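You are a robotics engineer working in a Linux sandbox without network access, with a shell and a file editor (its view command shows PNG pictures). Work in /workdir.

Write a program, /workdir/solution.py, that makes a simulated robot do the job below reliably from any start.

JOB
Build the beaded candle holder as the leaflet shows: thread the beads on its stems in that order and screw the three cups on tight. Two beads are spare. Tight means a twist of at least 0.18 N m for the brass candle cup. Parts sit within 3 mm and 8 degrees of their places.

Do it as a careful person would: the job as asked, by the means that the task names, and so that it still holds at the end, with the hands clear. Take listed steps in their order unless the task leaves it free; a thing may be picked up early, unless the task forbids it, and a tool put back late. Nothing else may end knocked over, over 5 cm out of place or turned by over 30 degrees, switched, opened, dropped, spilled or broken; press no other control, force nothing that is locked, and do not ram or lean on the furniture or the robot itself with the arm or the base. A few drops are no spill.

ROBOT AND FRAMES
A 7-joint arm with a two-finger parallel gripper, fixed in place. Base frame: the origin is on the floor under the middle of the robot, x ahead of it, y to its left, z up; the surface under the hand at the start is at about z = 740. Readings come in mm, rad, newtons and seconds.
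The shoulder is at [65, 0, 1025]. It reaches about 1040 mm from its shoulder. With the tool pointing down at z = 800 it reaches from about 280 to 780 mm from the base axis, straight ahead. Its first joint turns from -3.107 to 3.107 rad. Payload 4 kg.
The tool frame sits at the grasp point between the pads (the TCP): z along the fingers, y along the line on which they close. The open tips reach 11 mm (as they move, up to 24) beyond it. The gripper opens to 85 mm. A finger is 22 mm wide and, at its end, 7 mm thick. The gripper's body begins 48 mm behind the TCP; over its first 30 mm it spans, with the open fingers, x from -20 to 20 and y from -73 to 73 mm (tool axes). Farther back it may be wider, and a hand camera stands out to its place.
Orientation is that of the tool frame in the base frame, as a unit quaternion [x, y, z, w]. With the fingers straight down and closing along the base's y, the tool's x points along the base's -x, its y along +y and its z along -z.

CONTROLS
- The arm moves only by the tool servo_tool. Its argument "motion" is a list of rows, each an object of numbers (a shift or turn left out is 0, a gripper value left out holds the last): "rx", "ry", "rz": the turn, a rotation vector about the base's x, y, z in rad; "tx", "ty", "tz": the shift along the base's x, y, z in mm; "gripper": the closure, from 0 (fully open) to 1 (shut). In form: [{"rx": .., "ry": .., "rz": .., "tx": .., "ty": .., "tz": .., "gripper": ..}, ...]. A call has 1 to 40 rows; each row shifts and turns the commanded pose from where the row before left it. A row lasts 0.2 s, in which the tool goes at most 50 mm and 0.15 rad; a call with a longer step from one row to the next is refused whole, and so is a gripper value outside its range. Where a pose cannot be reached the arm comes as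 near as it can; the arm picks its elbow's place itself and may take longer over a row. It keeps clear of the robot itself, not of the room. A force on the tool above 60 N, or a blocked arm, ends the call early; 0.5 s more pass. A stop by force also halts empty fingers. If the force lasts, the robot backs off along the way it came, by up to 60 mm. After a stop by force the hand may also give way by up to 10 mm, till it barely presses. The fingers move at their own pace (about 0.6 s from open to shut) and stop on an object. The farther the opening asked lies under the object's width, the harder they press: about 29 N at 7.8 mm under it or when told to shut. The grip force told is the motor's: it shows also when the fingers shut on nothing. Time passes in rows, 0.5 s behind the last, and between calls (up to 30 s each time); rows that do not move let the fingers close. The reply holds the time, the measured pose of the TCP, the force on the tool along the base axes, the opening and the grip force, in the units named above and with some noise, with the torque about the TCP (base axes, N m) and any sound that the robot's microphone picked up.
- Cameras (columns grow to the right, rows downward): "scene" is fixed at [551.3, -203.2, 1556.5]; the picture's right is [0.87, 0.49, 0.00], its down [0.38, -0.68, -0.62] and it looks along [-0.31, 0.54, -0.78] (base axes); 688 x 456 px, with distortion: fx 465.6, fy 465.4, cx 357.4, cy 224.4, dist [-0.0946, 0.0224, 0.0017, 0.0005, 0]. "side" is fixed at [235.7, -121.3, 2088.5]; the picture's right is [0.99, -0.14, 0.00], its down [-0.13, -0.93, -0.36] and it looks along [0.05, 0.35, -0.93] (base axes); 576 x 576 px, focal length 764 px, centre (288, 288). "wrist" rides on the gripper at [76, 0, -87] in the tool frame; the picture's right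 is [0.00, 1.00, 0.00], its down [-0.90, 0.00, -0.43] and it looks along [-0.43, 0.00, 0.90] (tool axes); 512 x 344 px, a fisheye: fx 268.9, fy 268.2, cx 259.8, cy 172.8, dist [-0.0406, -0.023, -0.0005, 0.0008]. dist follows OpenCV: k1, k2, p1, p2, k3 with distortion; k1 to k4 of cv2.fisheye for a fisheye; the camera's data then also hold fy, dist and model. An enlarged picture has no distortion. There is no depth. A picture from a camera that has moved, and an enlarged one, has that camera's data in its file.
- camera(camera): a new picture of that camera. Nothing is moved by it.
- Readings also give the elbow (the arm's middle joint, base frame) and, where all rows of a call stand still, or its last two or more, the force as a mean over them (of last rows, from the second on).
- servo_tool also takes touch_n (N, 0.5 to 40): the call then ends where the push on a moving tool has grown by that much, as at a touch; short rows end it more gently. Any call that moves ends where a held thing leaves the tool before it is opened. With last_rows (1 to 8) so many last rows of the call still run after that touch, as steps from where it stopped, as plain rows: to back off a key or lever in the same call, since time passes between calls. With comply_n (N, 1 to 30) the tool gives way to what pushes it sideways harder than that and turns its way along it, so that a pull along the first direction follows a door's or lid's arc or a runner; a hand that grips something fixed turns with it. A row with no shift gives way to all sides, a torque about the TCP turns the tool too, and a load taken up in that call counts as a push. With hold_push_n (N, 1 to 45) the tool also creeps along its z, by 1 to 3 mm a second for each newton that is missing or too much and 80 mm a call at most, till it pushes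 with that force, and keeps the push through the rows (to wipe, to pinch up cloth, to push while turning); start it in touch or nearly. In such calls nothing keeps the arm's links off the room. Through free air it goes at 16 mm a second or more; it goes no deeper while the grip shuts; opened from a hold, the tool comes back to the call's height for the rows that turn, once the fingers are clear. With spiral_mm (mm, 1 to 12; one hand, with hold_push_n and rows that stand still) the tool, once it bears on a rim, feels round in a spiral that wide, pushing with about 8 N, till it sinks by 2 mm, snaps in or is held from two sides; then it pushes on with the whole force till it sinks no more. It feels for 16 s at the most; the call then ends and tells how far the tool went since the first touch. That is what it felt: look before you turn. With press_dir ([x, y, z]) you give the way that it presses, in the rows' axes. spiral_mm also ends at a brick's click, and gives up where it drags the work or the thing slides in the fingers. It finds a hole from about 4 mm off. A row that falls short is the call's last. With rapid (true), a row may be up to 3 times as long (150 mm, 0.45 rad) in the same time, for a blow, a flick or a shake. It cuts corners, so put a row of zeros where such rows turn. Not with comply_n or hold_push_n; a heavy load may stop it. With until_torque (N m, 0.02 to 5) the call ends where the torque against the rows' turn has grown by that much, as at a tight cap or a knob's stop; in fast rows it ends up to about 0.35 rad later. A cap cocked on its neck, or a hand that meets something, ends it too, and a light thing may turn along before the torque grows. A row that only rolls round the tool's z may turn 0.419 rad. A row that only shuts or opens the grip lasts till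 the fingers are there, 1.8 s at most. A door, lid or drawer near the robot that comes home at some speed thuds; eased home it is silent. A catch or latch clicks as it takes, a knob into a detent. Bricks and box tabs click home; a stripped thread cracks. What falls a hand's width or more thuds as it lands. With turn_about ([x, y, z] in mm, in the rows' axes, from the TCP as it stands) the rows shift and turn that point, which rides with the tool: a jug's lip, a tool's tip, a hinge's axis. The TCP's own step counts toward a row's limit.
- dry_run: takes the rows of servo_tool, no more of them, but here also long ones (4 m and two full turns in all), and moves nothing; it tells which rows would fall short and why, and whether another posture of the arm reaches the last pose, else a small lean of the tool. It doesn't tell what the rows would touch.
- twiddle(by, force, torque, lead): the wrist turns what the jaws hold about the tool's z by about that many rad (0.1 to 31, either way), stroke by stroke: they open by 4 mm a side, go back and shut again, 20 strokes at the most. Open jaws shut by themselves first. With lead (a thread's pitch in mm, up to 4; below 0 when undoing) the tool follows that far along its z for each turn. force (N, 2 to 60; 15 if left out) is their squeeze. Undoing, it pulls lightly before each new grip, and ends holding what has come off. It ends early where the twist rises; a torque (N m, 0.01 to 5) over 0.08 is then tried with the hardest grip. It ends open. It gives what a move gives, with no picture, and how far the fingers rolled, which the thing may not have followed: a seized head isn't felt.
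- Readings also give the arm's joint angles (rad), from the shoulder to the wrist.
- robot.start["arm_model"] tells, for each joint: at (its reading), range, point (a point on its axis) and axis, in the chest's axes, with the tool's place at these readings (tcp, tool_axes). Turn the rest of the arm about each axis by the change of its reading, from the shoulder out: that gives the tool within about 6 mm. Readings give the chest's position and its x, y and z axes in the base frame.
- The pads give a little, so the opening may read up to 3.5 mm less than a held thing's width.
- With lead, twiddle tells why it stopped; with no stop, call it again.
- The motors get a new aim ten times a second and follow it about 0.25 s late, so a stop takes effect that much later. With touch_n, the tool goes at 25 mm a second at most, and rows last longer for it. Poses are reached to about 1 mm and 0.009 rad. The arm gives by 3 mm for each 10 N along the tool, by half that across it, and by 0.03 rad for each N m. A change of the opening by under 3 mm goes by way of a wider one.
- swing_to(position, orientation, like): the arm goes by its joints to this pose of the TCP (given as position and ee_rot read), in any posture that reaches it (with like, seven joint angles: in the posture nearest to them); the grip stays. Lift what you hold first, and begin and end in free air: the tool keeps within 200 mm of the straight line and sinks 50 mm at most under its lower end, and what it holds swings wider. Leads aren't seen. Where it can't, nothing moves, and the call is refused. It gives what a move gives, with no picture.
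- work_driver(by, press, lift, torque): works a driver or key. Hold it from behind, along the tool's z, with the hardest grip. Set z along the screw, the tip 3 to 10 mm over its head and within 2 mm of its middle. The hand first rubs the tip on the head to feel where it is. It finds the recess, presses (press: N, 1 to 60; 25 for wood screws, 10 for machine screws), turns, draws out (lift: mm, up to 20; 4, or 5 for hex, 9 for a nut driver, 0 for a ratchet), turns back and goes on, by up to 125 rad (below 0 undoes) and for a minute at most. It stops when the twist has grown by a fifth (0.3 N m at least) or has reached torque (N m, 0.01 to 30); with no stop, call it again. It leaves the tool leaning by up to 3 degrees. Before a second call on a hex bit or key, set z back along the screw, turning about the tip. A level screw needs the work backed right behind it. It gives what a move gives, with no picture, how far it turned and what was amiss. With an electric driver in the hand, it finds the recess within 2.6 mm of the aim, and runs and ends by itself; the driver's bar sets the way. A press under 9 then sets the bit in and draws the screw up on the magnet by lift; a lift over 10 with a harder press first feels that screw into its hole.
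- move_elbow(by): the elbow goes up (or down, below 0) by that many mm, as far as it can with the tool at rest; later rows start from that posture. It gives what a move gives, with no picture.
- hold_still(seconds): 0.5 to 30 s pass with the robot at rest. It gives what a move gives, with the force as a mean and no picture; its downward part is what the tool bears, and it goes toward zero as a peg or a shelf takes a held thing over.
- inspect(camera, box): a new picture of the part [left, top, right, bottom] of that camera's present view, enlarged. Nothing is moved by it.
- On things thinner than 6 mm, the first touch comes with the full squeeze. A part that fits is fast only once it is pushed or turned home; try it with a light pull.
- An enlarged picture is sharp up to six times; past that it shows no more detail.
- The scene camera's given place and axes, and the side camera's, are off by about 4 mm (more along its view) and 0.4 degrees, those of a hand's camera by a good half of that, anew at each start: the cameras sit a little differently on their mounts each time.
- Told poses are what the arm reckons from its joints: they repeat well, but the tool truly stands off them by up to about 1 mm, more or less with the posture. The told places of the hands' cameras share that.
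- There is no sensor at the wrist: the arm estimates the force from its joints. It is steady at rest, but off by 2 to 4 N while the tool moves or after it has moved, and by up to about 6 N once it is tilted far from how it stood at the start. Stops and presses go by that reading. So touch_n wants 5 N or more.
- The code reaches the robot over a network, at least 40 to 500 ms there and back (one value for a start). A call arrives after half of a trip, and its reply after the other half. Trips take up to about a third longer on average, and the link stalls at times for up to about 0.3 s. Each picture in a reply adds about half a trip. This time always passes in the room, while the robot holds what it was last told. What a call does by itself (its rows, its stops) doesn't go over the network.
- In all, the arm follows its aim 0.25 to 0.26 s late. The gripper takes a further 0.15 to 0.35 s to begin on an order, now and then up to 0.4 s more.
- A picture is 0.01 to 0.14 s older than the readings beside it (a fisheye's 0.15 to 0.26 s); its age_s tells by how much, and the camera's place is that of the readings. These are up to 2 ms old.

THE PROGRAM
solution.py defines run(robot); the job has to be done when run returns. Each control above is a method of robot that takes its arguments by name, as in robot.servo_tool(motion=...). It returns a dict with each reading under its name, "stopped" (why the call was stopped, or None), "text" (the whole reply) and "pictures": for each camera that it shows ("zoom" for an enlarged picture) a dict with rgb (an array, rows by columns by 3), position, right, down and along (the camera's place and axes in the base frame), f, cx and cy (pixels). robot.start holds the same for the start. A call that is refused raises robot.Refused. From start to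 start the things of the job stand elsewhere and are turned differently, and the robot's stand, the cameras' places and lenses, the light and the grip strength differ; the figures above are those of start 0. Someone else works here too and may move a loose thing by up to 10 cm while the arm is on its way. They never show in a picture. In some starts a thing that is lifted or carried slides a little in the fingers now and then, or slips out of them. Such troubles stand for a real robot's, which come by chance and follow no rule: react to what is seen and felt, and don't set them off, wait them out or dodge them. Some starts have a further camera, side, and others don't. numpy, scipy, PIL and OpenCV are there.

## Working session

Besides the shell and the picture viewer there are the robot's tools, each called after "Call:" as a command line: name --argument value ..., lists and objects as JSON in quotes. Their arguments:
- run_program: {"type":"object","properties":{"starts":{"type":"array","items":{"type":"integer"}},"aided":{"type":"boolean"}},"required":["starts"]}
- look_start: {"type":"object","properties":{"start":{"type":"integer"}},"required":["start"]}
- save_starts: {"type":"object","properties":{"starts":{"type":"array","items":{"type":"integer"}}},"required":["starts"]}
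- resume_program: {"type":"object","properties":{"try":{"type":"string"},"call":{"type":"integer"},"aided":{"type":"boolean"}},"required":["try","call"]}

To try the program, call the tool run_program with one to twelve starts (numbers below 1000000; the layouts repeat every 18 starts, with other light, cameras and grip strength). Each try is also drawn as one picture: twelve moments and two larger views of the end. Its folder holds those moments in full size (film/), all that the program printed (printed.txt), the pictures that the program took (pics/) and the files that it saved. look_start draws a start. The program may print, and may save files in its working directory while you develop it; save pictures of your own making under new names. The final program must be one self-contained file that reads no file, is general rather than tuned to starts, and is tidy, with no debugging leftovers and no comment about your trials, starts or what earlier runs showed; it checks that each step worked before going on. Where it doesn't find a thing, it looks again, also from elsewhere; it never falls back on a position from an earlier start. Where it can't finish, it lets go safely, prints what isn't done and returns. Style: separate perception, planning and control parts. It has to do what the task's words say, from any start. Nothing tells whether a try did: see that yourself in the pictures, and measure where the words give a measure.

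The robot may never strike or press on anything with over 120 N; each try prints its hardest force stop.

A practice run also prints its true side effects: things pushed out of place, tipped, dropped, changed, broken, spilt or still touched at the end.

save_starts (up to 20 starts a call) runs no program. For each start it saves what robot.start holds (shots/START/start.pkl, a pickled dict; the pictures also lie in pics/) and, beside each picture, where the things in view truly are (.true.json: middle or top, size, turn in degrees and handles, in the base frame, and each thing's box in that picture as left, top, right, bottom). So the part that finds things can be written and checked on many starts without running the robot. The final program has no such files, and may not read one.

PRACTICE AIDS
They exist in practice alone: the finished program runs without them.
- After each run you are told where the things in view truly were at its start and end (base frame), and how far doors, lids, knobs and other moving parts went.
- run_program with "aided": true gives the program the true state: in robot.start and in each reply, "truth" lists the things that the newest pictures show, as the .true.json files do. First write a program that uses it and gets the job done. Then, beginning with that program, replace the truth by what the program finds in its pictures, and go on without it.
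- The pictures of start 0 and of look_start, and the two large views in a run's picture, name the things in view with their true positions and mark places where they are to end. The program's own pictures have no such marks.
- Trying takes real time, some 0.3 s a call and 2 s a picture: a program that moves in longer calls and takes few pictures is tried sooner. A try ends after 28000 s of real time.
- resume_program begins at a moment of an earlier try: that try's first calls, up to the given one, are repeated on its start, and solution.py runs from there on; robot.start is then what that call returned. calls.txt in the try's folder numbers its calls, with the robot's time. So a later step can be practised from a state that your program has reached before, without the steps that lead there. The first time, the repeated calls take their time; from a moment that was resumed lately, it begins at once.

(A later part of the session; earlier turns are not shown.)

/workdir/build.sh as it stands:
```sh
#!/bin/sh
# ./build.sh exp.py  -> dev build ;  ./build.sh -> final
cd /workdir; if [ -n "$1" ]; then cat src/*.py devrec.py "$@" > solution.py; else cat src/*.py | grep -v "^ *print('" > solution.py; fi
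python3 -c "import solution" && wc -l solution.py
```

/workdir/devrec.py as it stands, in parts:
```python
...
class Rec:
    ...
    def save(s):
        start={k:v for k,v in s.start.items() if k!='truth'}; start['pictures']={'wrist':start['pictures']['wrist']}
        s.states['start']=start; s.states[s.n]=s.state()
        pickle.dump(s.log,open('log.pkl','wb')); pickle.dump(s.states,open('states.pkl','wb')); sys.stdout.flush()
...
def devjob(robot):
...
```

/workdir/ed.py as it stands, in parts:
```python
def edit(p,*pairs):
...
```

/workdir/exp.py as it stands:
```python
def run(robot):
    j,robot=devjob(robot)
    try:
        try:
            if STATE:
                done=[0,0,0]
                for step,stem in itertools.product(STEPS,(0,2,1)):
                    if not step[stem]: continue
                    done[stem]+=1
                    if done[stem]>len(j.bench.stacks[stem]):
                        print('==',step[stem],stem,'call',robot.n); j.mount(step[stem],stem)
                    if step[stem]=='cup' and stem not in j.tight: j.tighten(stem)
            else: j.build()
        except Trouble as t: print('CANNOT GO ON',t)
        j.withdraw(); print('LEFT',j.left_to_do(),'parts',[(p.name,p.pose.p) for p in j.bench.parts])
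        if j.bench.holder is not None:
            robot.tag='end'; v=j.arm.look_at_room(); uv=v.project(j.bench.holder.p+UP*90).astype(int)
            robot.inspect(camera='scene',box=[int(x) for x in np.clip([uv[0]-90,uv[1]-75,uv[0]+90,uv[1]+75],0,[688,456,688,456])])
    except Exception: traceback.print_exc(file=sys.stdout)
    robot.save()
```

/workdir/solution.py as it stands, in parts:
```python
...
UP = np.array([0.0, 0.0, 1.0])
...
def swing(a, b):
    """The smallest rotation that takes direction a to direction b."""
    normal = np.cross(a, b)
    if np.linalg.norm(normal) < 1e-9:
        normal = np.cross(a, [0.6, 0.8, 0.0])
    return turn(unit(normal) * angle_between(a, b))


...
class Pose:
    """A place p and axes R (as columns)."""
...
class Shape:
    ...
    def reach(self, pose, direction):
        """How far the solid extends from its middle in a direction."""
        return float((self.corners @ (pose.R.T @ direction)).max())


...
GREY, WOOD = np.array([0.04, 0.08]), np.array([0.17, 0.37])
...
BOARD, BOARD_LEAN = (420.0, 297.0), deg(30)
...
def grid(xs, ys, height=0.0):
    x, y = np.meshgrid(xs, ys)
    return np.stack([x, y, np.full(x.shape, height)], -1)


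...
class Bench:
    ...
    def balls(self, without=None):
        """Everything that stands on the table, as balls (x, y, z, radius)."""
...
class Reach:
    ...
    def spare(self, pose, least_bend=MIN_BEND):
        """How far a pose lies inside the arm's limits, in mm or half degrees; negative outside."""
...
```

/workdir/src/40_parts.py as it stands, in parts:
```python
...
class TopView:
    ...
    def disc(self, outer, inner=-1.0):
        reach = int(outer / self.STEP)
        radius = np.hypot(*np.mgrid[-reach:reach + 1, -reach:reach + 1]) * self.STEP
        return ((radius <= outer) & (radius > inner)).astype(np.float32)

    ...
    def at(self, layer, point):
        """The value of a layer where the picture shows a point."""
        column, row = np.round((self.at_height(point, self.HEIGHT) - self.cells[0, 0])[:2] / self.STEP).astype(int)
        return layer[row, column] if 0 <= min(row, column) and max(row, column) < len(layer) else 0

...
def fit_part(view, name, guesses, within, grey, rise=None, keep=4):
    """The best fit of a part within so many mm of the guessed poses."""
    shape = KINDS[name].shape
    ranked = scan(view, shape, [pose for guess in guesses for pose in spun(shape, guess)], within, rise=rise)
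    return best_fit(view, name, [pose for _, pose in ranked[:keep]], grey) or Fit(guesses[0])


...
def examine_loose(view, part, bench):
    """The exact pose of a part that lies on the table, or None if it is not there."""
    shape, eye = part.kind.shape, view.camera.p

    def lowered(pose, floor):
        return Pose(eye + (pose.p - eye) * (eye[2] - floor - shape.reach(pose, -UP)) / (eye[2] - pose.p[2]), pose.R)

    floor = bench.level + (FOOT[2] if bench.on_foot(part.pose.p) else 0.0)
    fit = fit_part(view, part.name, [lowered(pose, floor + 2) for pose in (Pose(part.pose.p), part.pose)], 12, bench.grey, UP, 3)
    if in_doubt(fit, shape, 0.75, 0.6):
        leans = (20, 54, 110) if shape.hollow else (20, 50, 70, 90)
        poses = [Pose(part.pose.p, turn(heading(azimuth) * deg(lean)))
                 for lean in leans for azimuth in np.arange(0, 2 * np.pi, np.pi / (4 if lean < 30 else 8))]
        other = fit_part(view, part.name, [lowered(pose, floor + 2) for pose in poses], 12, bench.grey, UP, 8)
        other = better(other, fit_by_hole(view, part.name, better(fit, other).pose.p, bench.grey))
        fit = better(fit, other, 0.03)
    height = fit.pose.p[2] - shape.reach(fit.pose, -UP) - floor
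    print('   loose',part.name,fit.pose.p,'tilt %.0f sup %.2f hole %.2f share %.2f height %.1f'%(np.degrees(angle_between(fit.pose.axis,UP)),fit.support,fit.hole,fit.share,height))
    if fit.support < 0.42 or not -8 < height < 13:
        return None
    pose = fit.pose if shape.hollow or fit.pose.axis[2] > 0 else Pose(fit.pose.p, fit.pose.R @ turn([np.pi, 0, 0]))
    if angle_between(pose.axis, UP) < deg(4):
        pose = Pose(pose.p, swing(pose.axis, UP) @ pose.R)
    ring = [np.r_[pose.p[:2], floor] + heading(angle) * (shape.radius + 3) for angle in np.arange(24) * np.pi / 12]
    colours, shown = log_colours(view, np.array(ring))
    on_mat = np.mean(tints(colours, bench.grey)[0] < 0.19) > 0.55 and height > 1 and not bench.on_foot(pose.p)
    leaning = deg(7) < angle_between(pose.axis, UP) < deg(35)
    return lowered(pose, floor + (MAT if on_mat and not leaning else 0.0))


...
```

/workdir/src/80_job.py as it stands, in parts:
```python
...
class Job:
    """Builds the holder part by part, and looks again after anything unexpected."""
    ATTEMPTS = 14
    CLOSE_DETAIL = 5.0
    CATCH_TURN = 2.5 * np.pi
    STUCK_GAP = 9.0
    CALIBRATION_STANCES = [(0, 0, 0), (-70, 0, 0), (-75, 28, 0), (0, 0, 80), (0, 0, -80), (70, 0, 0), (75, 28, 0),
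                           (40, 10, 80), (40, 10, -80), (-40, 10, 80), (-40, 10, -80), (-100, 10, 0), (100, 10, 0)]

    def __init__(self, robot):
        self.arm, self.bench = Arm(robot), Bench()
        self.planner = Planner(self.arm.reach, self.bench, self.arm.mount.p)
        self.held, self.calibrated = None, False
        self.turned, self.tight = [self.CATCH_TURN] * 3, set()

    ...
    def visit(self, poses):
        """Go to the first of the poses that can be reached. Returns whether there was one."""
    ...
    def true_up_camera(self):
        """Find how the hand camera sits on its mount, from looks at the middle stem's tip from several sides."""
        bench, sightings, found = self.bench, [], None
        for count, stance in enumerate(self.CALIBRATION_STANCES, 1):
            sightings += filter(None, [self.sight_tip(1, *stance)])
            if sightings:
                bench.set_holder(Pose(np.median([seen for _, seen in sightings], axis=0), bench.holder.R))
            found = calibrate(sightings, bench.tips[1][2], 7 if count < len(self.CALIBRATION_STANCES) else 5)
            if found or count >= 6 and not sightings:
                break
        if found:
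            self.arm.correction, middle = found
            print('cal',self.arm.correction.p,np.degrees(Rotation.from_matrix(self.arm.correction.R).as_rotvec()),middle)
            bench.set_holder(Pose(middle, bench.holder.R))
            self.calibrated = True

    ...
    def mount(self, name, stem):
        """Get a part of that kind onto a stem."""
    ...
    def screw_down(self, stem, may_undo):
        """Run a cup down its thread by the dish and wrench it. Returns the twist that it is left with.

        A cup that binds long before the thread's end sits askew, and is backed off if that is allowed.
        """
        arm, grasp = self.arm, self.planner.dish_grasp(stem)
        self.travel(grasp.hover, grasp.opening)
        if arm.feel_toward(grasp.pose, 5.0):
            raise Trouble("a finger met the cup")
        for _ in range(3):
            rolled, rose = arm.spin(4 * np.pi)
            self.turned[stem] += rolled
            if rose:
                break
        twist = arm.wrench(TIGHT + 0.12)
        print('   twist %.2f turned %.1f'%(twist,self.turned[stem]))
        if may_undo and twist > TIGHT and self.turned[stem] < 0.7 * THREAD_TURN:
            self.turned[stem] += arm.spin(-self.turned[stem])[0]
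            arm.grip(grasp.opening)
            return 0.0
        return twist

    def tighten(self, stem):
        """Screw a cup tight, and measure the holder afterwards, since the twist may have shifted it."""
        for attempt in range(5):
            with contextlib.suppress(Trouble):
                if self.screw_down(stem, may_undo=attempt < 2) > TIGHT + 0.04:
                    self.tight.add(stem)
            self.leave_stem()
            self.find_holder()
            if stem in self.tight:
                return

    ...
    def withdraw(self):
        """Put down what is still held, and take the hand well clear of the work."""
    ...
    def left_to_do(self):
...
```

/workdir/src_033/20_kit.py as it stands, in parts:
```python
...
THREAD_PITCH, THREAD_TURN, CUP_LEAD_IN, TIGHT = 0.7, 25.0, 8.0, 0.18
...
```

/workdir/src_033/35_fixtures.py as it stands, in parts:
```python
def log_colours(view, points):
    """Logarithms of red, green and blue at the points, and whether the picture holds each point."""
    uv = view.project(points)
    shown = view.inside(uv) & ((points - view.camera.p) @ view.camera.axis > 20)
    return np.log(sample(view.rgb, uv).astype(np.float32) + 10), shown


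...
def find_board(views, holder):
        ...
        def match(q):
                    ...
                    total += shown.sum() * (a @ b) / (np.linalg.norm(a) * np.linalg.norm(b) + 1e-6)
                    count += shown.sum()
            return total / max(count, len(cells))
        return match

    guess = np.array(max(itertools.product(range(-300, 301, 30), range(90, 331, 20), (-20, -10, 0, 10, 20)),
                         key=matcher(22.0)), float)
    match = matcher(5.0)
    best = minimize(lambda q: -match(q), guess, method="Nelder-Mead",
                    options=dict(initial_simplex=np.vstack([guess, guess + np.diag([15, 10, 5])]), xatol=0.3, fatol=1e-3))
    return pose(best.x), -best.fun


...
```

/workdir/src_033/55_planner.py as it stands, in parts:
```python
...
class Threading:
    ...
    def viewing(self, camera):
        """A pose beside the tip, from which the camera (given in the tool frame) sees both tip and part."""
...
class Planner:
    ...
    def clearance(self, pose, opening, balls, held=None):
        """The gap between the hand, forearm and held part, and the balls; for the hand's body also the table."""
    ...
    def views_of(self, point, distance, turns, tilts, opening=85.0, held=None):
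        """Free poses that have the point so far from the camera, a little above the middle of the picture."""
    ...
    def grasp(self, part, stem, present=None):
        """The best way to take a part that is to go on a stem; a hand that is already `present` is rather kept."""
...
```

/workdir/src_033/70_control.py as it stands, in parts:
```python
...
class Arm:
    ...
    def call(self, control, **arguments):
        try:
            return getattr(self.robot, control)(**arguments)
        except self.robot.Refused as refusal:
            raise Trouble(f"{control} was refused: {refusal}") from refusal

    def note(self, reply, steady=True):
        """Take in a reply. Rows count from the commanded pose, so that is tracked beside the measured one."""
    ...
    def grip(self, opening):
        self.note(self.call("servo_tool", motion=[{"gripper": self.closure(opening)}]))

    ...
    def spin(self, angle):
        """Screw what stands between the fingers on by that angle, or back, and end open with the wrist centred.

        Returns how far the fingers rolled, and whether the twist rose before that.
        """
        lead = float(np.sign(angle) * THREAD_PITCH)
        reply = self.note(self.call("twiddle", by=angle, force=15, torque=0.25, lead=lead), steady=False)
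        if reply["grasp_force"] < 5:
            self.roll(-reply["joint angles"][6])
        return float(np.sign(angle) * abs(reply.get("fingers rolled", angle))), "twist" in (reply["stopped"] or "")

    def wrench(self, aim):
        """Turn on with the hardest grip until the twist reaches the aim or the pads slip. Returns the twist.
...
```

Call:
resume_program --try "runs/033_start54" --call 336

```text
start 54: the program ran to its end; ended at 1283 s after 327 calls; force stops 0; side effects: none; picture: runs/034_start54/film.png
truly, at the start (base frame, mm): orange bicone bead middle [281.0, 344.0, 751.0], turned 22.0 degrees; white disc bead middle [232.0, 678.0, 750.0], turned 116.0 degrees; blue round bead middle [125.0, 379.0, 751.0], turned 150.0 degrees; teal wheel bead middle [-65.0, 660.0, 748.0], turned -27.0 degrees; red barrel bead middle [287.0, 253.0, 754.0], turned -98.0 degrees; black drum bead middle [53.0, 724.0, 755.0], turned 71.0 degrees; white disc bead middle [623.0, 233.0, 745.0], turned 174.0 degrees; red barrel bead middle [138.0, 439.0, 754.0], turned 135.0 degrees; teal wheel bead middle [576.0, 138.0, 748.0], turned 131.0 degrees; orange bicone bead middle [197.0, 396.0, 751.0], turned 176.0 degrees; blue round bead middle [179.0, 700.0, 756.0], turned -155.0 degrees; orange bicone bead middle [468.0, 473.0, 751.0], turned -136.0 degrees; white disc bead middle [386.0, 144.0, 745.0], turned -176.0 degrees; blue round bead middle [448.0, 254.0, 756.0], turned -29.0 degrees; teal wheel bead middle [470.0, 105.0, 748.0], turned -137.0 degrees; red barrel bead middle [246.0, 453.0, 754.0], turned -145.0 degrees
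truly, at the end (base frame, mm): orange bicone bead middle [237.0, 570.0, 781.0], turned 15.0 degrees; white disc bead middle [297.0, 509.0, 795.0], turned 62.0 degrees; blue round bead middle [357.0, 449.0, 814.0], turned 117.0 degrees; teal wheel bead middle [357.0, 449.0, 834.0], turned -82.0 degrees; red barrel bead middle [237.0, 569.0, 856.0], turned -104.0 degrees; black drum bead middle [298.0, 509.0, 780.0], turned 30.0 degrees; white disc bead middle [238.0, 570.0, 798.0], turned -175.0 degrees; red barrel bead middle [297.0, 509.0, 814.0], turned 102.0 degrees; teal wheel bead middle [298.0, 510.0, 836.0], turned 164.0 degrees; orange bicone bead middle [357.0, 449.0, 781.0], turned 138.0 degrees; blue round bead middle [297.0, 509.0, 878.0], turned 170.0 degrees; orange bicone bead middle [297.0, 509.0, 855.0], turned -144.0 degrees; white disc bead middle [357.0, 449.0, 798.0], turned -153.0 degrees; blue round bead middle [237.0, 569.0, 814.0], turned -16.0 degrees; teal wheel bead middle [238.0, 570.0, 834.0], turned -107.0 degrees; red barrel bead middle [357.0, 449.0, 856.0], turned -123.0 degrees
```

```bash
cd /workdir && sed -E 's/idle \[.*//' runs/034_start54/log.txt | grep -v "^sight\|elbow" | cut -c1-170
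```

```text
## untwist
   untwist [1.07, 0.382, -0.108, 1.148, 0.044, 1.614, -0.031]
[1.203, 0.379, 0.108, 1.148, -0.037, 1.618, 0.033] False
## ease_down
   stack red [-0.18  0.30  1.01] along 1.0 sup 0.76 hole 0.56
gap 1.011472664339828
## jam
   loose cup [555.92 395.37 760.10] tilt 0 sup 0.77 hole 0.00 share 1.00 height 1.0
   grasp cost 0.1 tilt 0 swivel -0
   grip 28.1 21.4 [-0.23 -0.21  0.84]
   held [ 0.85 -0.10 24.08] [ 0.00 -0.01 -1.00] moved 0.5 0deg sup 0.79 hole 0.00 share 0.81
   held [ 0.88  0.04 23.17] [ 0.00 -0.01 -1.00] moved 0.9 0deg sup 0.73 hole 0.00 share 0.81
   tip [-0.37 -0.25  0.00] sup 0.62 share 0.80 tilt 0 depth 10
   held [-0.02 -0.31 21.27] [ 0.01 -0.01 -1.00] moved 2.1 0deg sup 0.79 hole 0.00 share 0.74
   inserted depth 7.1 of 10.0 [-0.43  0.12] lean 0.4 [-1.7, -2.8, 11.1]
   [28 twiddle t=603.3] None | None | [236.8, 569.1, 912.1] [1.2, -0.9, 1.1] 42.3 7.854
   stack cup [-0.41  0.14  2.68] along 0.1 sup 0.85 hole 0.00
  settled cup 0 2.682979657065019 t 611.6
   [37 twiddle t=667.8] None | None | [236.6, 569.5, 898.0] [-0.3, -0.1, -0.2] 67.3 12.566
   [39 twiddle t=702.1] the twist at the wrist rose to the torque asked for | None | [237.7, 569.3, 897.3] [1.2, 1.3, 1.2] 67.9 4.992
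   wrench 45.2 21.6 
   twist 0.38 turned 13.4
   [65 twiddle t=746.8] the twist at the wrist rose to the torque asked for | None | [236.9, 569.8, 897.7] [1.6, -0.5, 1.2] 67.3 -0.017
stems [ -0.39   0.43 146.67] 0.08 [1, 0, 2]
   [84 twiddle t=788.4] the twist at the wrist rose to the torque asked for | None | [236.8, 570.1, 900.0] [0.1, 1.9, -0.7] 67.9 0.0
   wrench 45.2 21.3 
   twist 0.41 turned 13.4
   [110 twiddle t=831.9] the twist at the wrist rose to the torque asked for | None | [237.0, 570.4, 900.1] [0.9, 0.1, 0.9] 67.3 0.0
stems [  0.03   0.03 146.67] -0.10 [1, 0, 2]
   [128 twiddle t=870.4] the twist at the wrist rose to the torque asked for | None | [236.6, 570.3, 898.9] [0.4, 0.1, 0.0] 67.3 0.0
   wrench 45.5 22.0 
   twist 0.36 turned 13.4
stems [ -0.09   0.07 146.67] -0.15 [1, 0, 2]
{0} [13.394981633974485, 7.853981633974483, 7.853981633974483]
## holder lost
   loose cup [ 47.56 519.56 759.81] tilt 0 sup 0.80 hole 0.00 share 1.00 height 0.7
   grasp cost 0.0 tilt 0 swivel 0
   grip 27.5 21.8 [ 0.44  0.03 -0.36]
   held [ 0.36 -0.51 22.87] [ 0.01 -0.01 -1.00] moved 0.7 1deg sup 0.79 hole 0.00 share 0.75
   held [-0.06 -0.20 22.86] [ 0.01 -0.01 -1.00] moved 0.5 0deg sup 0.76 hole 0.00 share 0.76
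   tip [ 0.00 -0.03  0.00] sup 0.07 share 0.80 tilt 1 depth 10
  TROUBLE the stem's tip is not clearly seen
   held [ 0.20 -0.73 22.44] [ 0.01 -0.01 -1.00] moved 0.7 0deg sup 0.78 hole 0.00 share 0.74
   tip [ 0.22 -0.20  0.00] sup 0.06 share 0.79 tilt 1 depth 10
  TROUBLE the stem's tip is not clearly seen
   held [ 0.66  0.09 22.55] [ 0.01 -0.01 -1.00] moved 0.9 0deg sup 0.80 hole 0.00 share 0.74
   tip [ 0.01  0.06 -0.00] sup 0.04 share 0.80 tilt 1 depth 10
  TROUBLE the stem's tip is not clearly seen
   held [-0.26  0.00 22.51] [ 0.01 -0.01 -1.00] moved 0.9 0deg sup 0.75 hole 0.00 share 0.78
   [194 servo_tool t=960.9] stopped in row 8: the force on the tool changed by as much as was asked; the commanded pose now lies on the row's line, as far along as the to
   put down [0.59 0.50 0.59]
holder 0.65 0.60 0.62 [292.11 507.61 757.00]
stems [  4.36   1.96 146.67] -3.09 [1, 0, 2]
   loose cup [577.14 210.62 759.90] tilt 0 sup 0.79 hole 0.00 share 1.00 height 0.8
   grasp cost 0.0 tilt 0 swivel -0
   grip 27.5 21.9 [-0.04 -0.16 -0.36]
   held [-0.06 -0.05 22.67] [ 0.01 -0.00 -1.00] moved 0.5 1deg sup 0.76 hole 0.00 share 0.75
   held [ 0.51 -0.06 22.57] [ 0.01 -0.00 -1.00] moved 0.6 0deg sup 0.75 hole 0.00 share 0.74
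   tip [ 0.16 -0.27  0.00] sup 0.67 share 0.80 tilt 0 depth 10
   held [ 0.51 -0.23 22.56] [ 0.02 -0.01 -1.00] moved 0.2 1deg sup 0.81 hole 0.00 share 0.75
   inserted depth 6.9 of 10.0 [0.06 0.36] lean 0.5 [-0.9, -0.7, 4.9]
   [259 twiddle t=1103.1] None | None | [356.8, 449.3, 914.0] [2.2, 0.6, 0.0] 41.5 7.854
   stack cup [ 0.21 -0.05  2.39] along 0.4 sup 0.85 hole 0.00
  settled cup 2 2.3914971849227395 t 1110.4
   [268 twiddle t=1166.3] None | None | [357.4, 449.0, 898.2] [0.3, 0.0, 0.7] 67.3 12.566
   [270 twiddle t=1199.9] the twist at the wrist rose to the torque asked for | None | [358.3, 449.0, 897.8] [0.2, 0.6, 2.0] 67.3 5.166
   wrench 45.2 20.7 
   twist 0.43 turned 25.6
stems [  0.61  -0.37 146.67] 0.01 [1, 0, 2]
## give up holding
   loose cup [318.18 621.89 760.47] tilt 0 sup 0.82 hole 0.00 share 1.00 height 1.4
   grasp cost 0.9 tilt 3 swivel 15
   grip 27.5 20.8 [ 0.54  0.71 -0.65]
   held [-0.74 -0.59 22.57] [ 0.06 -0.01 -1.00] moved 1.2 1deg sup 0.79 hole 0.00 share 0.73
   held [-0.85 -0.43 22.91] [ 0.06 -0.01 -1.00] moved 0.4 0deg sup 0.75 hole 0.00 share 0.74
   [324 servo_tool t=1277.7] stopped in row 9: the force on the tool changed by as much as was asked; the commanded pose now lies on the row's line, as far along as the t
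   put down [-0.02  0.30  0.48]
LEFT ['the middle stem lacks: cup'] None 43.5
```

```bash
cd /workdir && python3 - <<'E'
from ed import edit
edit('src/80_job.py',
(("        twist = arm.wrench(TIGHT + 0.12)","    def tighten"),'''        if may_undo and self.turned[stem] < 0.7 * THREAD_TURN:
            self.turned[stem] += arm.spin(-self.turned[stem])[0]
            arm.grip(grasp.opening)
            return 0.0
        twist = arm.wrench(TIGHT + 0.12)
        print('   twist %.2f turned %.1f'%(twist,self.turned[stem]))
        return twist

'''))
edit('src/70_control.py',
("""        lead = float(np.sign(angle) * THREAD_PITCH)
        reply = self.note(self.call("twiddle", by=angle, force=15, torque=0.25, lead=lead), steady=False)
""","""        lead, torque = (THREAD_PITCH, 0.25) if angle > 0 else (-THREAD_PITCH, 0.7)
        reply = self.note(self.call("twiddle", by=angle, force=15, torque=torque, lead=lead), steady=False)
"""))
E
cat > exp2.py <<'E'
def run(robot):
    global THREAD_TURN
    j,robot=devjob(robot)
    try:
        THREAD_TURN=60
        print('## jam'); j.mount('cup',0); j.tighten(0); print(j.tight,j.turned)
        j.withdraw(); print('LEFT',j.left_to_do(),j.held,j.arm.opening)
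    except Exception: traceback.print_exc(file=sys.stdout)
    robot.save()
E
./build.sh state.py exp2.py
```

```text
2069 solution.py
```

Call:
resume_program --try "runs/033_start54" --call 336

```text
start 54: the program ran to its end; ended at 1079 s after 115 calls; force stops 0; side effects: none; picture: runs/035_start54/film.png
truly, at the start (base frame, mm): orange bicone bead middle [281.0, 344.0, 751.0], turned 22.0 degrees; white disc bead middle [232.0, 678.0, 750.0], turned 116.0 degrees; blue round bead middle [125.0, 379.0, 751.0], turned 150.0 degrees; teal wheel bead middle [-65.0, 660.0, 748.0], turned -27.0 degrees; red barrel bead middle [287.0, 253.0, 754.0], turned -98.0 degrees; black drum bead middle [53.0, 724.0, 755.0], turned 71.0 degrees; white disc bead middle [623.0, 233.0, 745.0], turned 174.0 degrees; red barrel bead middle [138.0, 439.0, 754.0], turned 135.0 degrees; teal wheel bead middle [576.0, 138.0, 748.0], turned 131.0 degrees; orange bicone bead middle [197.0, 396.0, 751.0], turned 176.0 degrees; blue round bead middle [179.0, 700.0, 756.0], turned -155.0 degrees; orange bicone bead middle [468.0, 473.0, 751.0], turned -136.0 degrees; white disc bead middle [386.0, 144.0, 745.0], turned -176.0 degrees; blue round bead middle [448.0, 254.0, 756.0], turned -29.0 degrees; teal wheel bead middle [470.0, 105.0, 748.0], turned -137.0 degrees; red barrel bead middle [246.0, 453.0, 754.0], turned -145.0 degrees
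truly, at the end (base frame, mm): orange bicone bead middle [237.0, 570.0, 781.0], turned 16.0 degrees; white disc bead middle [296.0, 510.0, 795.0], turned 62.0 degrees; blue round bead middle [357.0, 450.0, 814.0], turned 118.0 degrees; teal wheel bead middle [356.0, 450.0, 834.0], turned -80.0 degrees; red barrel bead middle [237.0, 570.0, 856.0], turned -103.0 degrees; black drum bead middle [297.0, 510.0, 780.0], turned 30.0 degrees; white disc bead middle [237.0, 570.0, 798.0], turned -174.0 degrees; red barrel bead middle [297.0, 510.0, 814.0], turned 102.0 degrees; teal wheel bead middle [297.0, 510.0, 836.0], turned 164.0 degrees; orange bicone bead middle [357.0, 450.0, 781.0], turned 138.0 degrees; blue round bead middle [296.0, 510.0, 878.0], turned 170.0 degrees; orange bicone bead middle [296.0, 510.0, 855.0], turned -144.0 degrees; white disc bead middle [357.0, 450.0, 798.0], turned -152.0 degrees; blue round bead middle [237.0, 570.0, 814.0], turned -15.0 degrees; teal wheel bead middle [237.0, 570.0, 834.0], turned -106.0 degrees; red barrel bead middle [356.0, 450.0, 856.0], turned -122.0 degrees
```

```bash
cd /workdir && sed -E 's/idle \[.*//' runs/035_start54/log.txt | grep -v "^sight\|elbow\|held" | cut -c1-170
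```

```text
## jam
   loose cup [555.81 395.56 760.19] tilt 0 sup 0.78 hole 0.00 share 1.00 height 1.1
   grasp cost 0.0 tilt 0 swivel -0
   grip 28.1 22.2 [ 0.52  0.03 -0.16]
   tip [-0.48 -0.13  0.00] sup 0.67 share 0.80 tilt 0 depth 10
   inserted depth 6.8 of 10.0 [-0.04 -0.03] lean 0.4 [-0.1, -1.6, 5.5]
   [15 twiddle t=581.4] None | None | [236.7, 569.3, 913.8] [0.5, 1.6, -1.3] 42.3 7.854
   stack cup [-0.31  0.14  2.50] along 0.2 sup 0.86 hole 0.00
  settled cup 0 2.4963786209653045 t 589.6
   [24 twiddle t=645.5] None | None | [236.6, 569.2, 899.3] [-1.4, -0.3, -1.1] 67.3 12.566
   [26 twiddle t=679.5] the twist at the wrist rose to the torque asked for | None | [237.3, 569.4, 898.4] [-0.1, -0.3, 0.0] 67.9 4.992
   [28 twiddle t=743.4] None | None | [236.4, 568.9, 900.4] [0.5, 0.0, -0.9] 67.6 -12.566
stems [ -0.64   0.20 146.67] 0.22 [1, 0, 2]
   [48 twiddle t=825.7] None | None | [236.8, 569.3, 898.7] [1.7, -0.1, 0.0] 67.6 12.566
   [50 twiddle t=841.2] the twist at the wrist rose to the torque asked for | None | [236.1, 569.3, 898.9] [0.5, -1.0, 1.6] 67.6 0.017
   [52 twiddle t=919.8] None | None | [236.5, 569.9, 900.7] [0.6, 0.9, -0.7] 67.3 -15.533
stems [ -0.18   0.29 146.67] 0.04 [1, 0, 2]
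   [72 twiddle t=1002.7] None | None | [236.4, 570.6, 898.1] [0.6, 0.8, -0.3] 67.6 12.566
   [74 twiddle t=1023.6] the twist at the wrist rose to the torque asked for | None | [236.8, 570.0, 898.2] [0.0, -0.5, 0.1] 67.6 2.129
   wrench 45.5 22.2 
   twist 0.51 turned 24.6
stems [  0.34   0.47 146.67] -0.35 [1, 0, 2]
{0} [24.590981633974486, 7.853981633974483, 7.853981633974483]
LEFT ['the middle stem lacks: cup', 'the right stem lacks: cup'] None 67.3
```

```bash
cd /workdir && ./build.sh && grep -n "print(\|open(\|pickle\|truth" solution.py; awk 'length>120{print FILENAME": "FNR": "length}' solution.py; python3 -m pyflakes solution.py 2>&1 | head; python3 - <<'E'
import ast,re,collections
s=open('solution.py').read(); t=ast.parse(s)
names=collections.Counter(re.findall(r'[A-Za-z_]\w*',s))
for n in ast.walk(t):
    if isinstance(n,(ast.FunctionDef,ast.ClassDef)) and names[n.name]<2 and not n.name.startswith('__'): print('unused def',n.name)
    if isinstance(n,ast.Name) and isinstance(n.ctx,ast.Store) and names[n.id]<2: print('unused',n.id,n.lineno)
    if isinstance(n,ast.FunctionDef):
        st={x.id for x in ast.walk(n) if isinstance(x,ast.Name) and isinstance(x.ctx,ast.Store)}|{a.arg for a in n.args.args}
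        ld={x.id for x in ast.walk(n) if isinstance(x,ast.Name) and isinstance(x.ctx,ast.Load)}
        if st-ld-{'_','self'}: print('unused local',n.name,st-ld-{'_','self'})
for m in re.finditer(r'\n{4,}',s): print('blank run at',s[:m.start()].count('\n'))
E
```

```text
1997 solution.py
1994:        print(f"Cannot go on: {trouble}.")
1997:    print(f"Not done: {'; '.join(left)}." if left else "The candle holder is built and its cups are tight.")
solution.py: 410: 123
solution.py: 557: 125
solution.py: 655: 121
solution.py: 677: 124
solution.py: 698: 122
solution.py: 774: 121
solution.py: 785: 125
solution.py: 790: 136
solution.py: 799: 121
solution.py: 831: 124
solution.py: 950: 129
solution.py: 1128: 126
solution.py: 1135: 123
solution.py: 1140: 125
solution.py: 1275: 124
solution.py: 1281: 122
solution.py: 1653: 131
python3.13: No module named pyflakes
unused local examine_loose {'shown'}
unused def run
blank run at 1062
blank run at 1513
```

```bash
cd /workdir && grep -n "" src/*.py | awk -F: '{l=$0; sub(/^[^:]*:[^:]*:/,"",l); if(length(l)>120 && l !~ /^ *print\(\x27/) print $1":"$2": "l}'; sed -n '1060,1067p;1511,1519p' solution.py
```

```text
src/30_view.py:42:             ray = self.camera.R @ (np.r_[xy / off * np.sin(off), np.cos(off)] if self.model == "fisheye" else np.r_[xy, 1])
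src/30_view.py:189:         drift = np.r_[pose.p - anchor.p, Rotation.from_matrix(pose.R.T @ swing(anchor.axis, pose.axis) @ pose.R).as_rotvec()]
src/35_fixtures.py:42:         scores.append(0.7 * cv2.filter2D(dark, -1, top - 0.8 * around) + cv2.filter2D(warm, -1, 0.15 * (around + brass)))
src/35_fixtures.py:64:         cells = grid(np.arange(-45, BOARD[0] + 45, step) - BOARD[0] / 2, np.arange(-40, BOARD[1] + 40, step)).reshape(-1, 3)
src/35_fixtures.py:85:                     options=dict(initial_simplex=np.vstack([guess, guess + np.diag([15, 10, 5])]), xatol=0.3, fatol=1e-3))
src/40_parts.py:33:         wood = np.median(colours[self.wood], axis=0) if self.wood.sum() > 300 else 5.0 - np.r_[0, np.cumsum(WOOD)] + 0.24
src/40_parts.py:44:         self.vacant = (share > 0.97) & (np.maximum(busy, 0.5 * cv2.dilate(self.white, self.disc(8).astype(np.uint8))) < 0.17)
src/40_parts.py:49:         return self.eye + (points - self.eye) * (self.eye[2] - self.bench.level - height) / np.maximum(self.eye[2] - points[..., 2:], 1)
src/40_parts.py:58:         total, share = (cv2.filter2D(image.astype(np.float32), -1, kernel / kernel.sum(), borderType=cv2.BORDER_CONSTANT)
src/40_parts.py:90:             score = (self.white - 1.5 * inner if name == "white" else inner - 1.2 * outer) * (share > 0.55) * (around > 0.3)
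src/40_parts.py:209:     fit = fit_part(view, part.name, [lowered(pose, floor + 2) for pose in (Pose(part.pose.p), part.pose)], 12, bench.grey, UP, 3)
src/55_planner.py:64:             gap = min(gap, (np.linalg.norm(balls[:, :3] - wrist - share[:, None] * forearm, axis=1) - balls[:, 3]).min() - 65)
src/55_planner.py:71:         """The poses to go through, the goal being the last, or None. The wrist passes through straight only if need be."""
src/55_planner.py:76:         ends = [(pose, self.clearance(pose, opening, balls, held), min(0, self.reach.spare(pose))) for pose in (start, goal)]
src/55_planner.py:211:             gap = min(self.clearance(plan.viewing(self.camera), opening, balls), self.clearance(plan.at(0), opening, balls))
src/55_planner.py:217:             spare = min(self.reach.spare(pose) for pose in (plan.viewing(self.camera), plan.at(-45), plan.at(plan.depth)))
src/80_job.py:144:         views = self.planner.views_of(point, distance, (swivel, 0, 60, -60), (10, 0, 22, 35, 48, -12), self.arm.opening, self.held)

        def at(s):
            return Pose(a.p + s * (b.p - a.p), turn(s * spin * UP) @ turn(s * rest) @ a.R)
        return at, float(np.linalg.norm(b.p - a.p)), abs(spin) + float(np.linalg.norm(rest))



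@dataclass
        half = float(np.clip((high - low).max() / 2, 40, lens.size.min() / 2))
        middle = np.clip((low + high) / 2, half, lens.size - half)
        box = [int(v) for v in np.r_[middle - half, middle + half]]
        return self._view(self.call("inspect", camera="wrist", box=box)["pictures"]["zoom"])



# ======================================================================================
# The job
```

```bash
cd /workdir && python3 - <<'E'
from ed import edit
edit('src/30_view.py',
("""            ray = self.camera.R @ (np.r_[xy / off * np.sin(off), np.cos(off)] if self.model == "fisheye" else np.r_[xy, 1])
""","""            local = np.r_[xy / off * np.sin(off), np.cos(off)] if self.model == "fisheye" else np.r_[xy, 1]
            ray = self.camera.R @ local
"""),
("""        drift = np.r_[pose.p - anchor.p, Rotation.from_matrix(pose.R.T @ swing(anchor.axis, pose.axis) @ pose.R).as_rotvec()]
""","""        tilted = Rotation.from_matrix(pose.R.T @ swing(anchor.axis, pose.axis) @ pose.R)
        drift = np.r_[pose.p - anchor.p, tilted.as_rotvec()]
"""))
edit('src/35_fixtures.py',
("""        scores.append(0.7 * cv2.filter2D(dark, -1, top - 0.8 * around) + cv2.filter2D(warm, -1, 0.15 * (around + brass)))
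""","""        scores.append(0.7 * cv2.filter2D(dark, -1, top - 0.8 * around) + 0.15 * cv2.filter2D(warm, -1, around + brass))
"""),
("""        cells = grid(np.arange(-45, BOARD[0] + 45, step) - BOARD[0] / 2, np.arange(-40, BOARD[1] + 40, step)).reshape(-1, 3)
""","""        across, upward = np.arange(-45, BOARD[0] + 45, step) - BOARD[0] / 2, np.arange(-40, BOARD[1] + 40, step)
        cells = grid(across, upward).reshape(-1, 3)
"""),
("""    best = minimize(lambda q: -match(q), guess, method="Nelder-Mead",
                    options=dict(initial_simplex=np.vstack([guess, guess + np.diag([15, 10, 5])]), xatol=0.3, fatol=1e-3))
""","""    options = dict(initial_simplex=np.vstack([guess, guess + np.diag([15, 10, 5])]), xatol=0.3, fatol=1e-3)
    best = minimize(lambda q: -match(q), guess, method="Nelder-Mead", options=options)
"""))
edit('src/40_parts.py',
("""        wood = np.median(colours[self.wood], axis=0) if self.wood.sum() > 300 else 5.0 - np.r_[0, np.cumsum(WOOD)] + 0.24
""","""        wood = np.median(colours[self.wood], axis=0) if self.wood.sum() > 300 else 5.24 - np.r_[0, np.cumsum(WOOD)]
"""),
("""        self.vacant = (share > 0.97) & (np.maximum(busy, 0.5 * cv2.dilate(self.white, self.disc(8).astype(np.uint8))) < 0.17)
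""","""        near_white = cv2.dilate(self.white, self.disc(8).astype(np.uint8))
        self.vacant = (share > 0.97) & (busy < 0.17) & (near_white < 0.34)
"""),
("""        return self.eye + (points - self.eye) * (self.eye[2] - self.bench.level - height) / np.maximum(self.eye[2] - points[..., 2:], 1)
""","""        drop = self.eye[2] - self.bench.level - height
        return self.eye + (points - self.eye) * drop / np.maximum(self.eye[2] - points[..., 2:], 1)
"""),
("""        total, share = (cv2.filter2D(image.astype(np.float32), -1, kernel / kernel.sum(), borderType=cv2.BORDER_CONSTANT)
""","""        weights = kernel / kernel.sum()
        total, share = (cv2.filter2D(image.astype(np.float32), -1, weights, borderType=cv2.BORDER_CONSTANT)
"""),
("""            score = (self.white - 1.5 * inner if name == "white" else inner - 1.2 * outer) * (share > 0.55) * (around > 0.3)
""","""            score = self.white - 1.5 * inner if name == "white" else inner - 1.2 * outer
            score = score * (share > 0.55) * (around > 0.3)
"""),
("""    fit = fit_part(view, part.name, [lowered(pose, floor + 2) for pose in (Pose(part.pose.p), part.pose)], 12, bench.grey, UP, 3)
""","""    poses = Pose(part.pose.p), part.pose
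    fit = fit_part(view, part.name, [lowered(pose, floor + 2) for pose in poses], 12, bench.grey, UP, 3)
"""),
("    colours, shown = log_colours(view, np.array(ring))","    colours, _ = log_colours(view, np.array(ring))"))
edit('src/55_planner.py',
("""            gap = min(gap, (np.linalg.norm(balls[:, :3] - wrist - share[:, None] * forearm, axis=1) - balls[:, 3]).min() - 65)
""","""            gaps = np.linalg.norm(balls[:, :3] - wrist - share[:, None] * forearm, axis=1) - balls[:, 3] - 65
            gap = min(gap, gaps.min())
"""),
('''"""The poses to go through, the goal being the last, or None. The wrist passes through straight only if need be."""''','''"""The poses to go through, ending with the goal, or None. The wrist straightens only if need be."""'''),
("""        ends = [(pose, self.clearance(pose, opening, balls, held), min(0, self.reach.spare(pose))) for pose in (start, goal)]
""","""        ends = [(pose, self.clearance(pose, opening, balls, held), min(0, self.reach.spare(pose)))
                for pose in (start, goal)]
"""),
("""            gap = min(self.clearance(plan.viewing(self.camera), opening, balls), self.clearance(plan.at(0), opening, balls))
""","""            viewing = plan.viewing(self.camera)
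            gap = min(self.clearance(pose, opening, balls) for pose in (viewing, plan.at(0)))
"""),
("(plan.viewing(self.camera), plan.at(-45), plan.at(plan.depth))","(viewing, plan.at(-45), plan.at(plan.depth))"))
edit('src/80_job.py',
("""        views = self.planner.views_of(point, distance, (swivel, 0, 60, -60), (10, 0, 22, 35, 48, -12), self.arm.opening, self.held)
        if self.visit(views):
""","""        turns, tilts = (swivel, 0, 60, -60), (10, 0, 22, 35, 48, -12)
        if self.visit(self.planner.views_of(point, distance, turns, tilts, self.arm.opening, self.held)):
"""),
("""        for count, stance in enumerate""","""        for count, stance in enumerate"""),
("""    CALIBRATION_STANCES = [""","""    # The hand's swivel and tilt in degrees, and how far it stands aside.
    CALIBRATION_STANCES = ["""))
import glob
for f in sorted(glob.glob('src/*.py')):
    s=open(f).read().strip('\n')+'\n'
    open(f,'w').write(s if '10_' in f else '\n\n'+s)
E
./build.sh && awk 'length>120{print FNR": "length}' solution.py; python3 - <<'E'
import re
s=open('/workdir/solution.py').read()
print([s[:m.start()].count('\n') for m in re.finditer(r'\n{4,}',s)])
print('\n'.join(l for l in s.splitlines() if l.strip().startswith('#') and '====' not in l))
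E
cp solution.py final_v1.py
```

```text
2009 solution.py
[]
# The kit
# The leaflet's steps: what goes on the left, middle and right stem. The green and the pink bead are spare.
# Colours as logarithms of red over green and of green over blue. Hues are angles about grey in that plane:
# the middle and half width in degrees, then the least saturation. The brass cups have the orange beads' hue.
# Perception
# Planning
# Control
# The job
    # The hand's swivel and tilt in degrees, and how far it stands aside.
    # ---- Taking stock ----
    # ---- Picking and putting down ----
    # ---- Work at the stems ----
    # ---- The whole ----
```

```bash
cd /workdir && ./build.sh exp.py
```

```text
2091 solution.py
```

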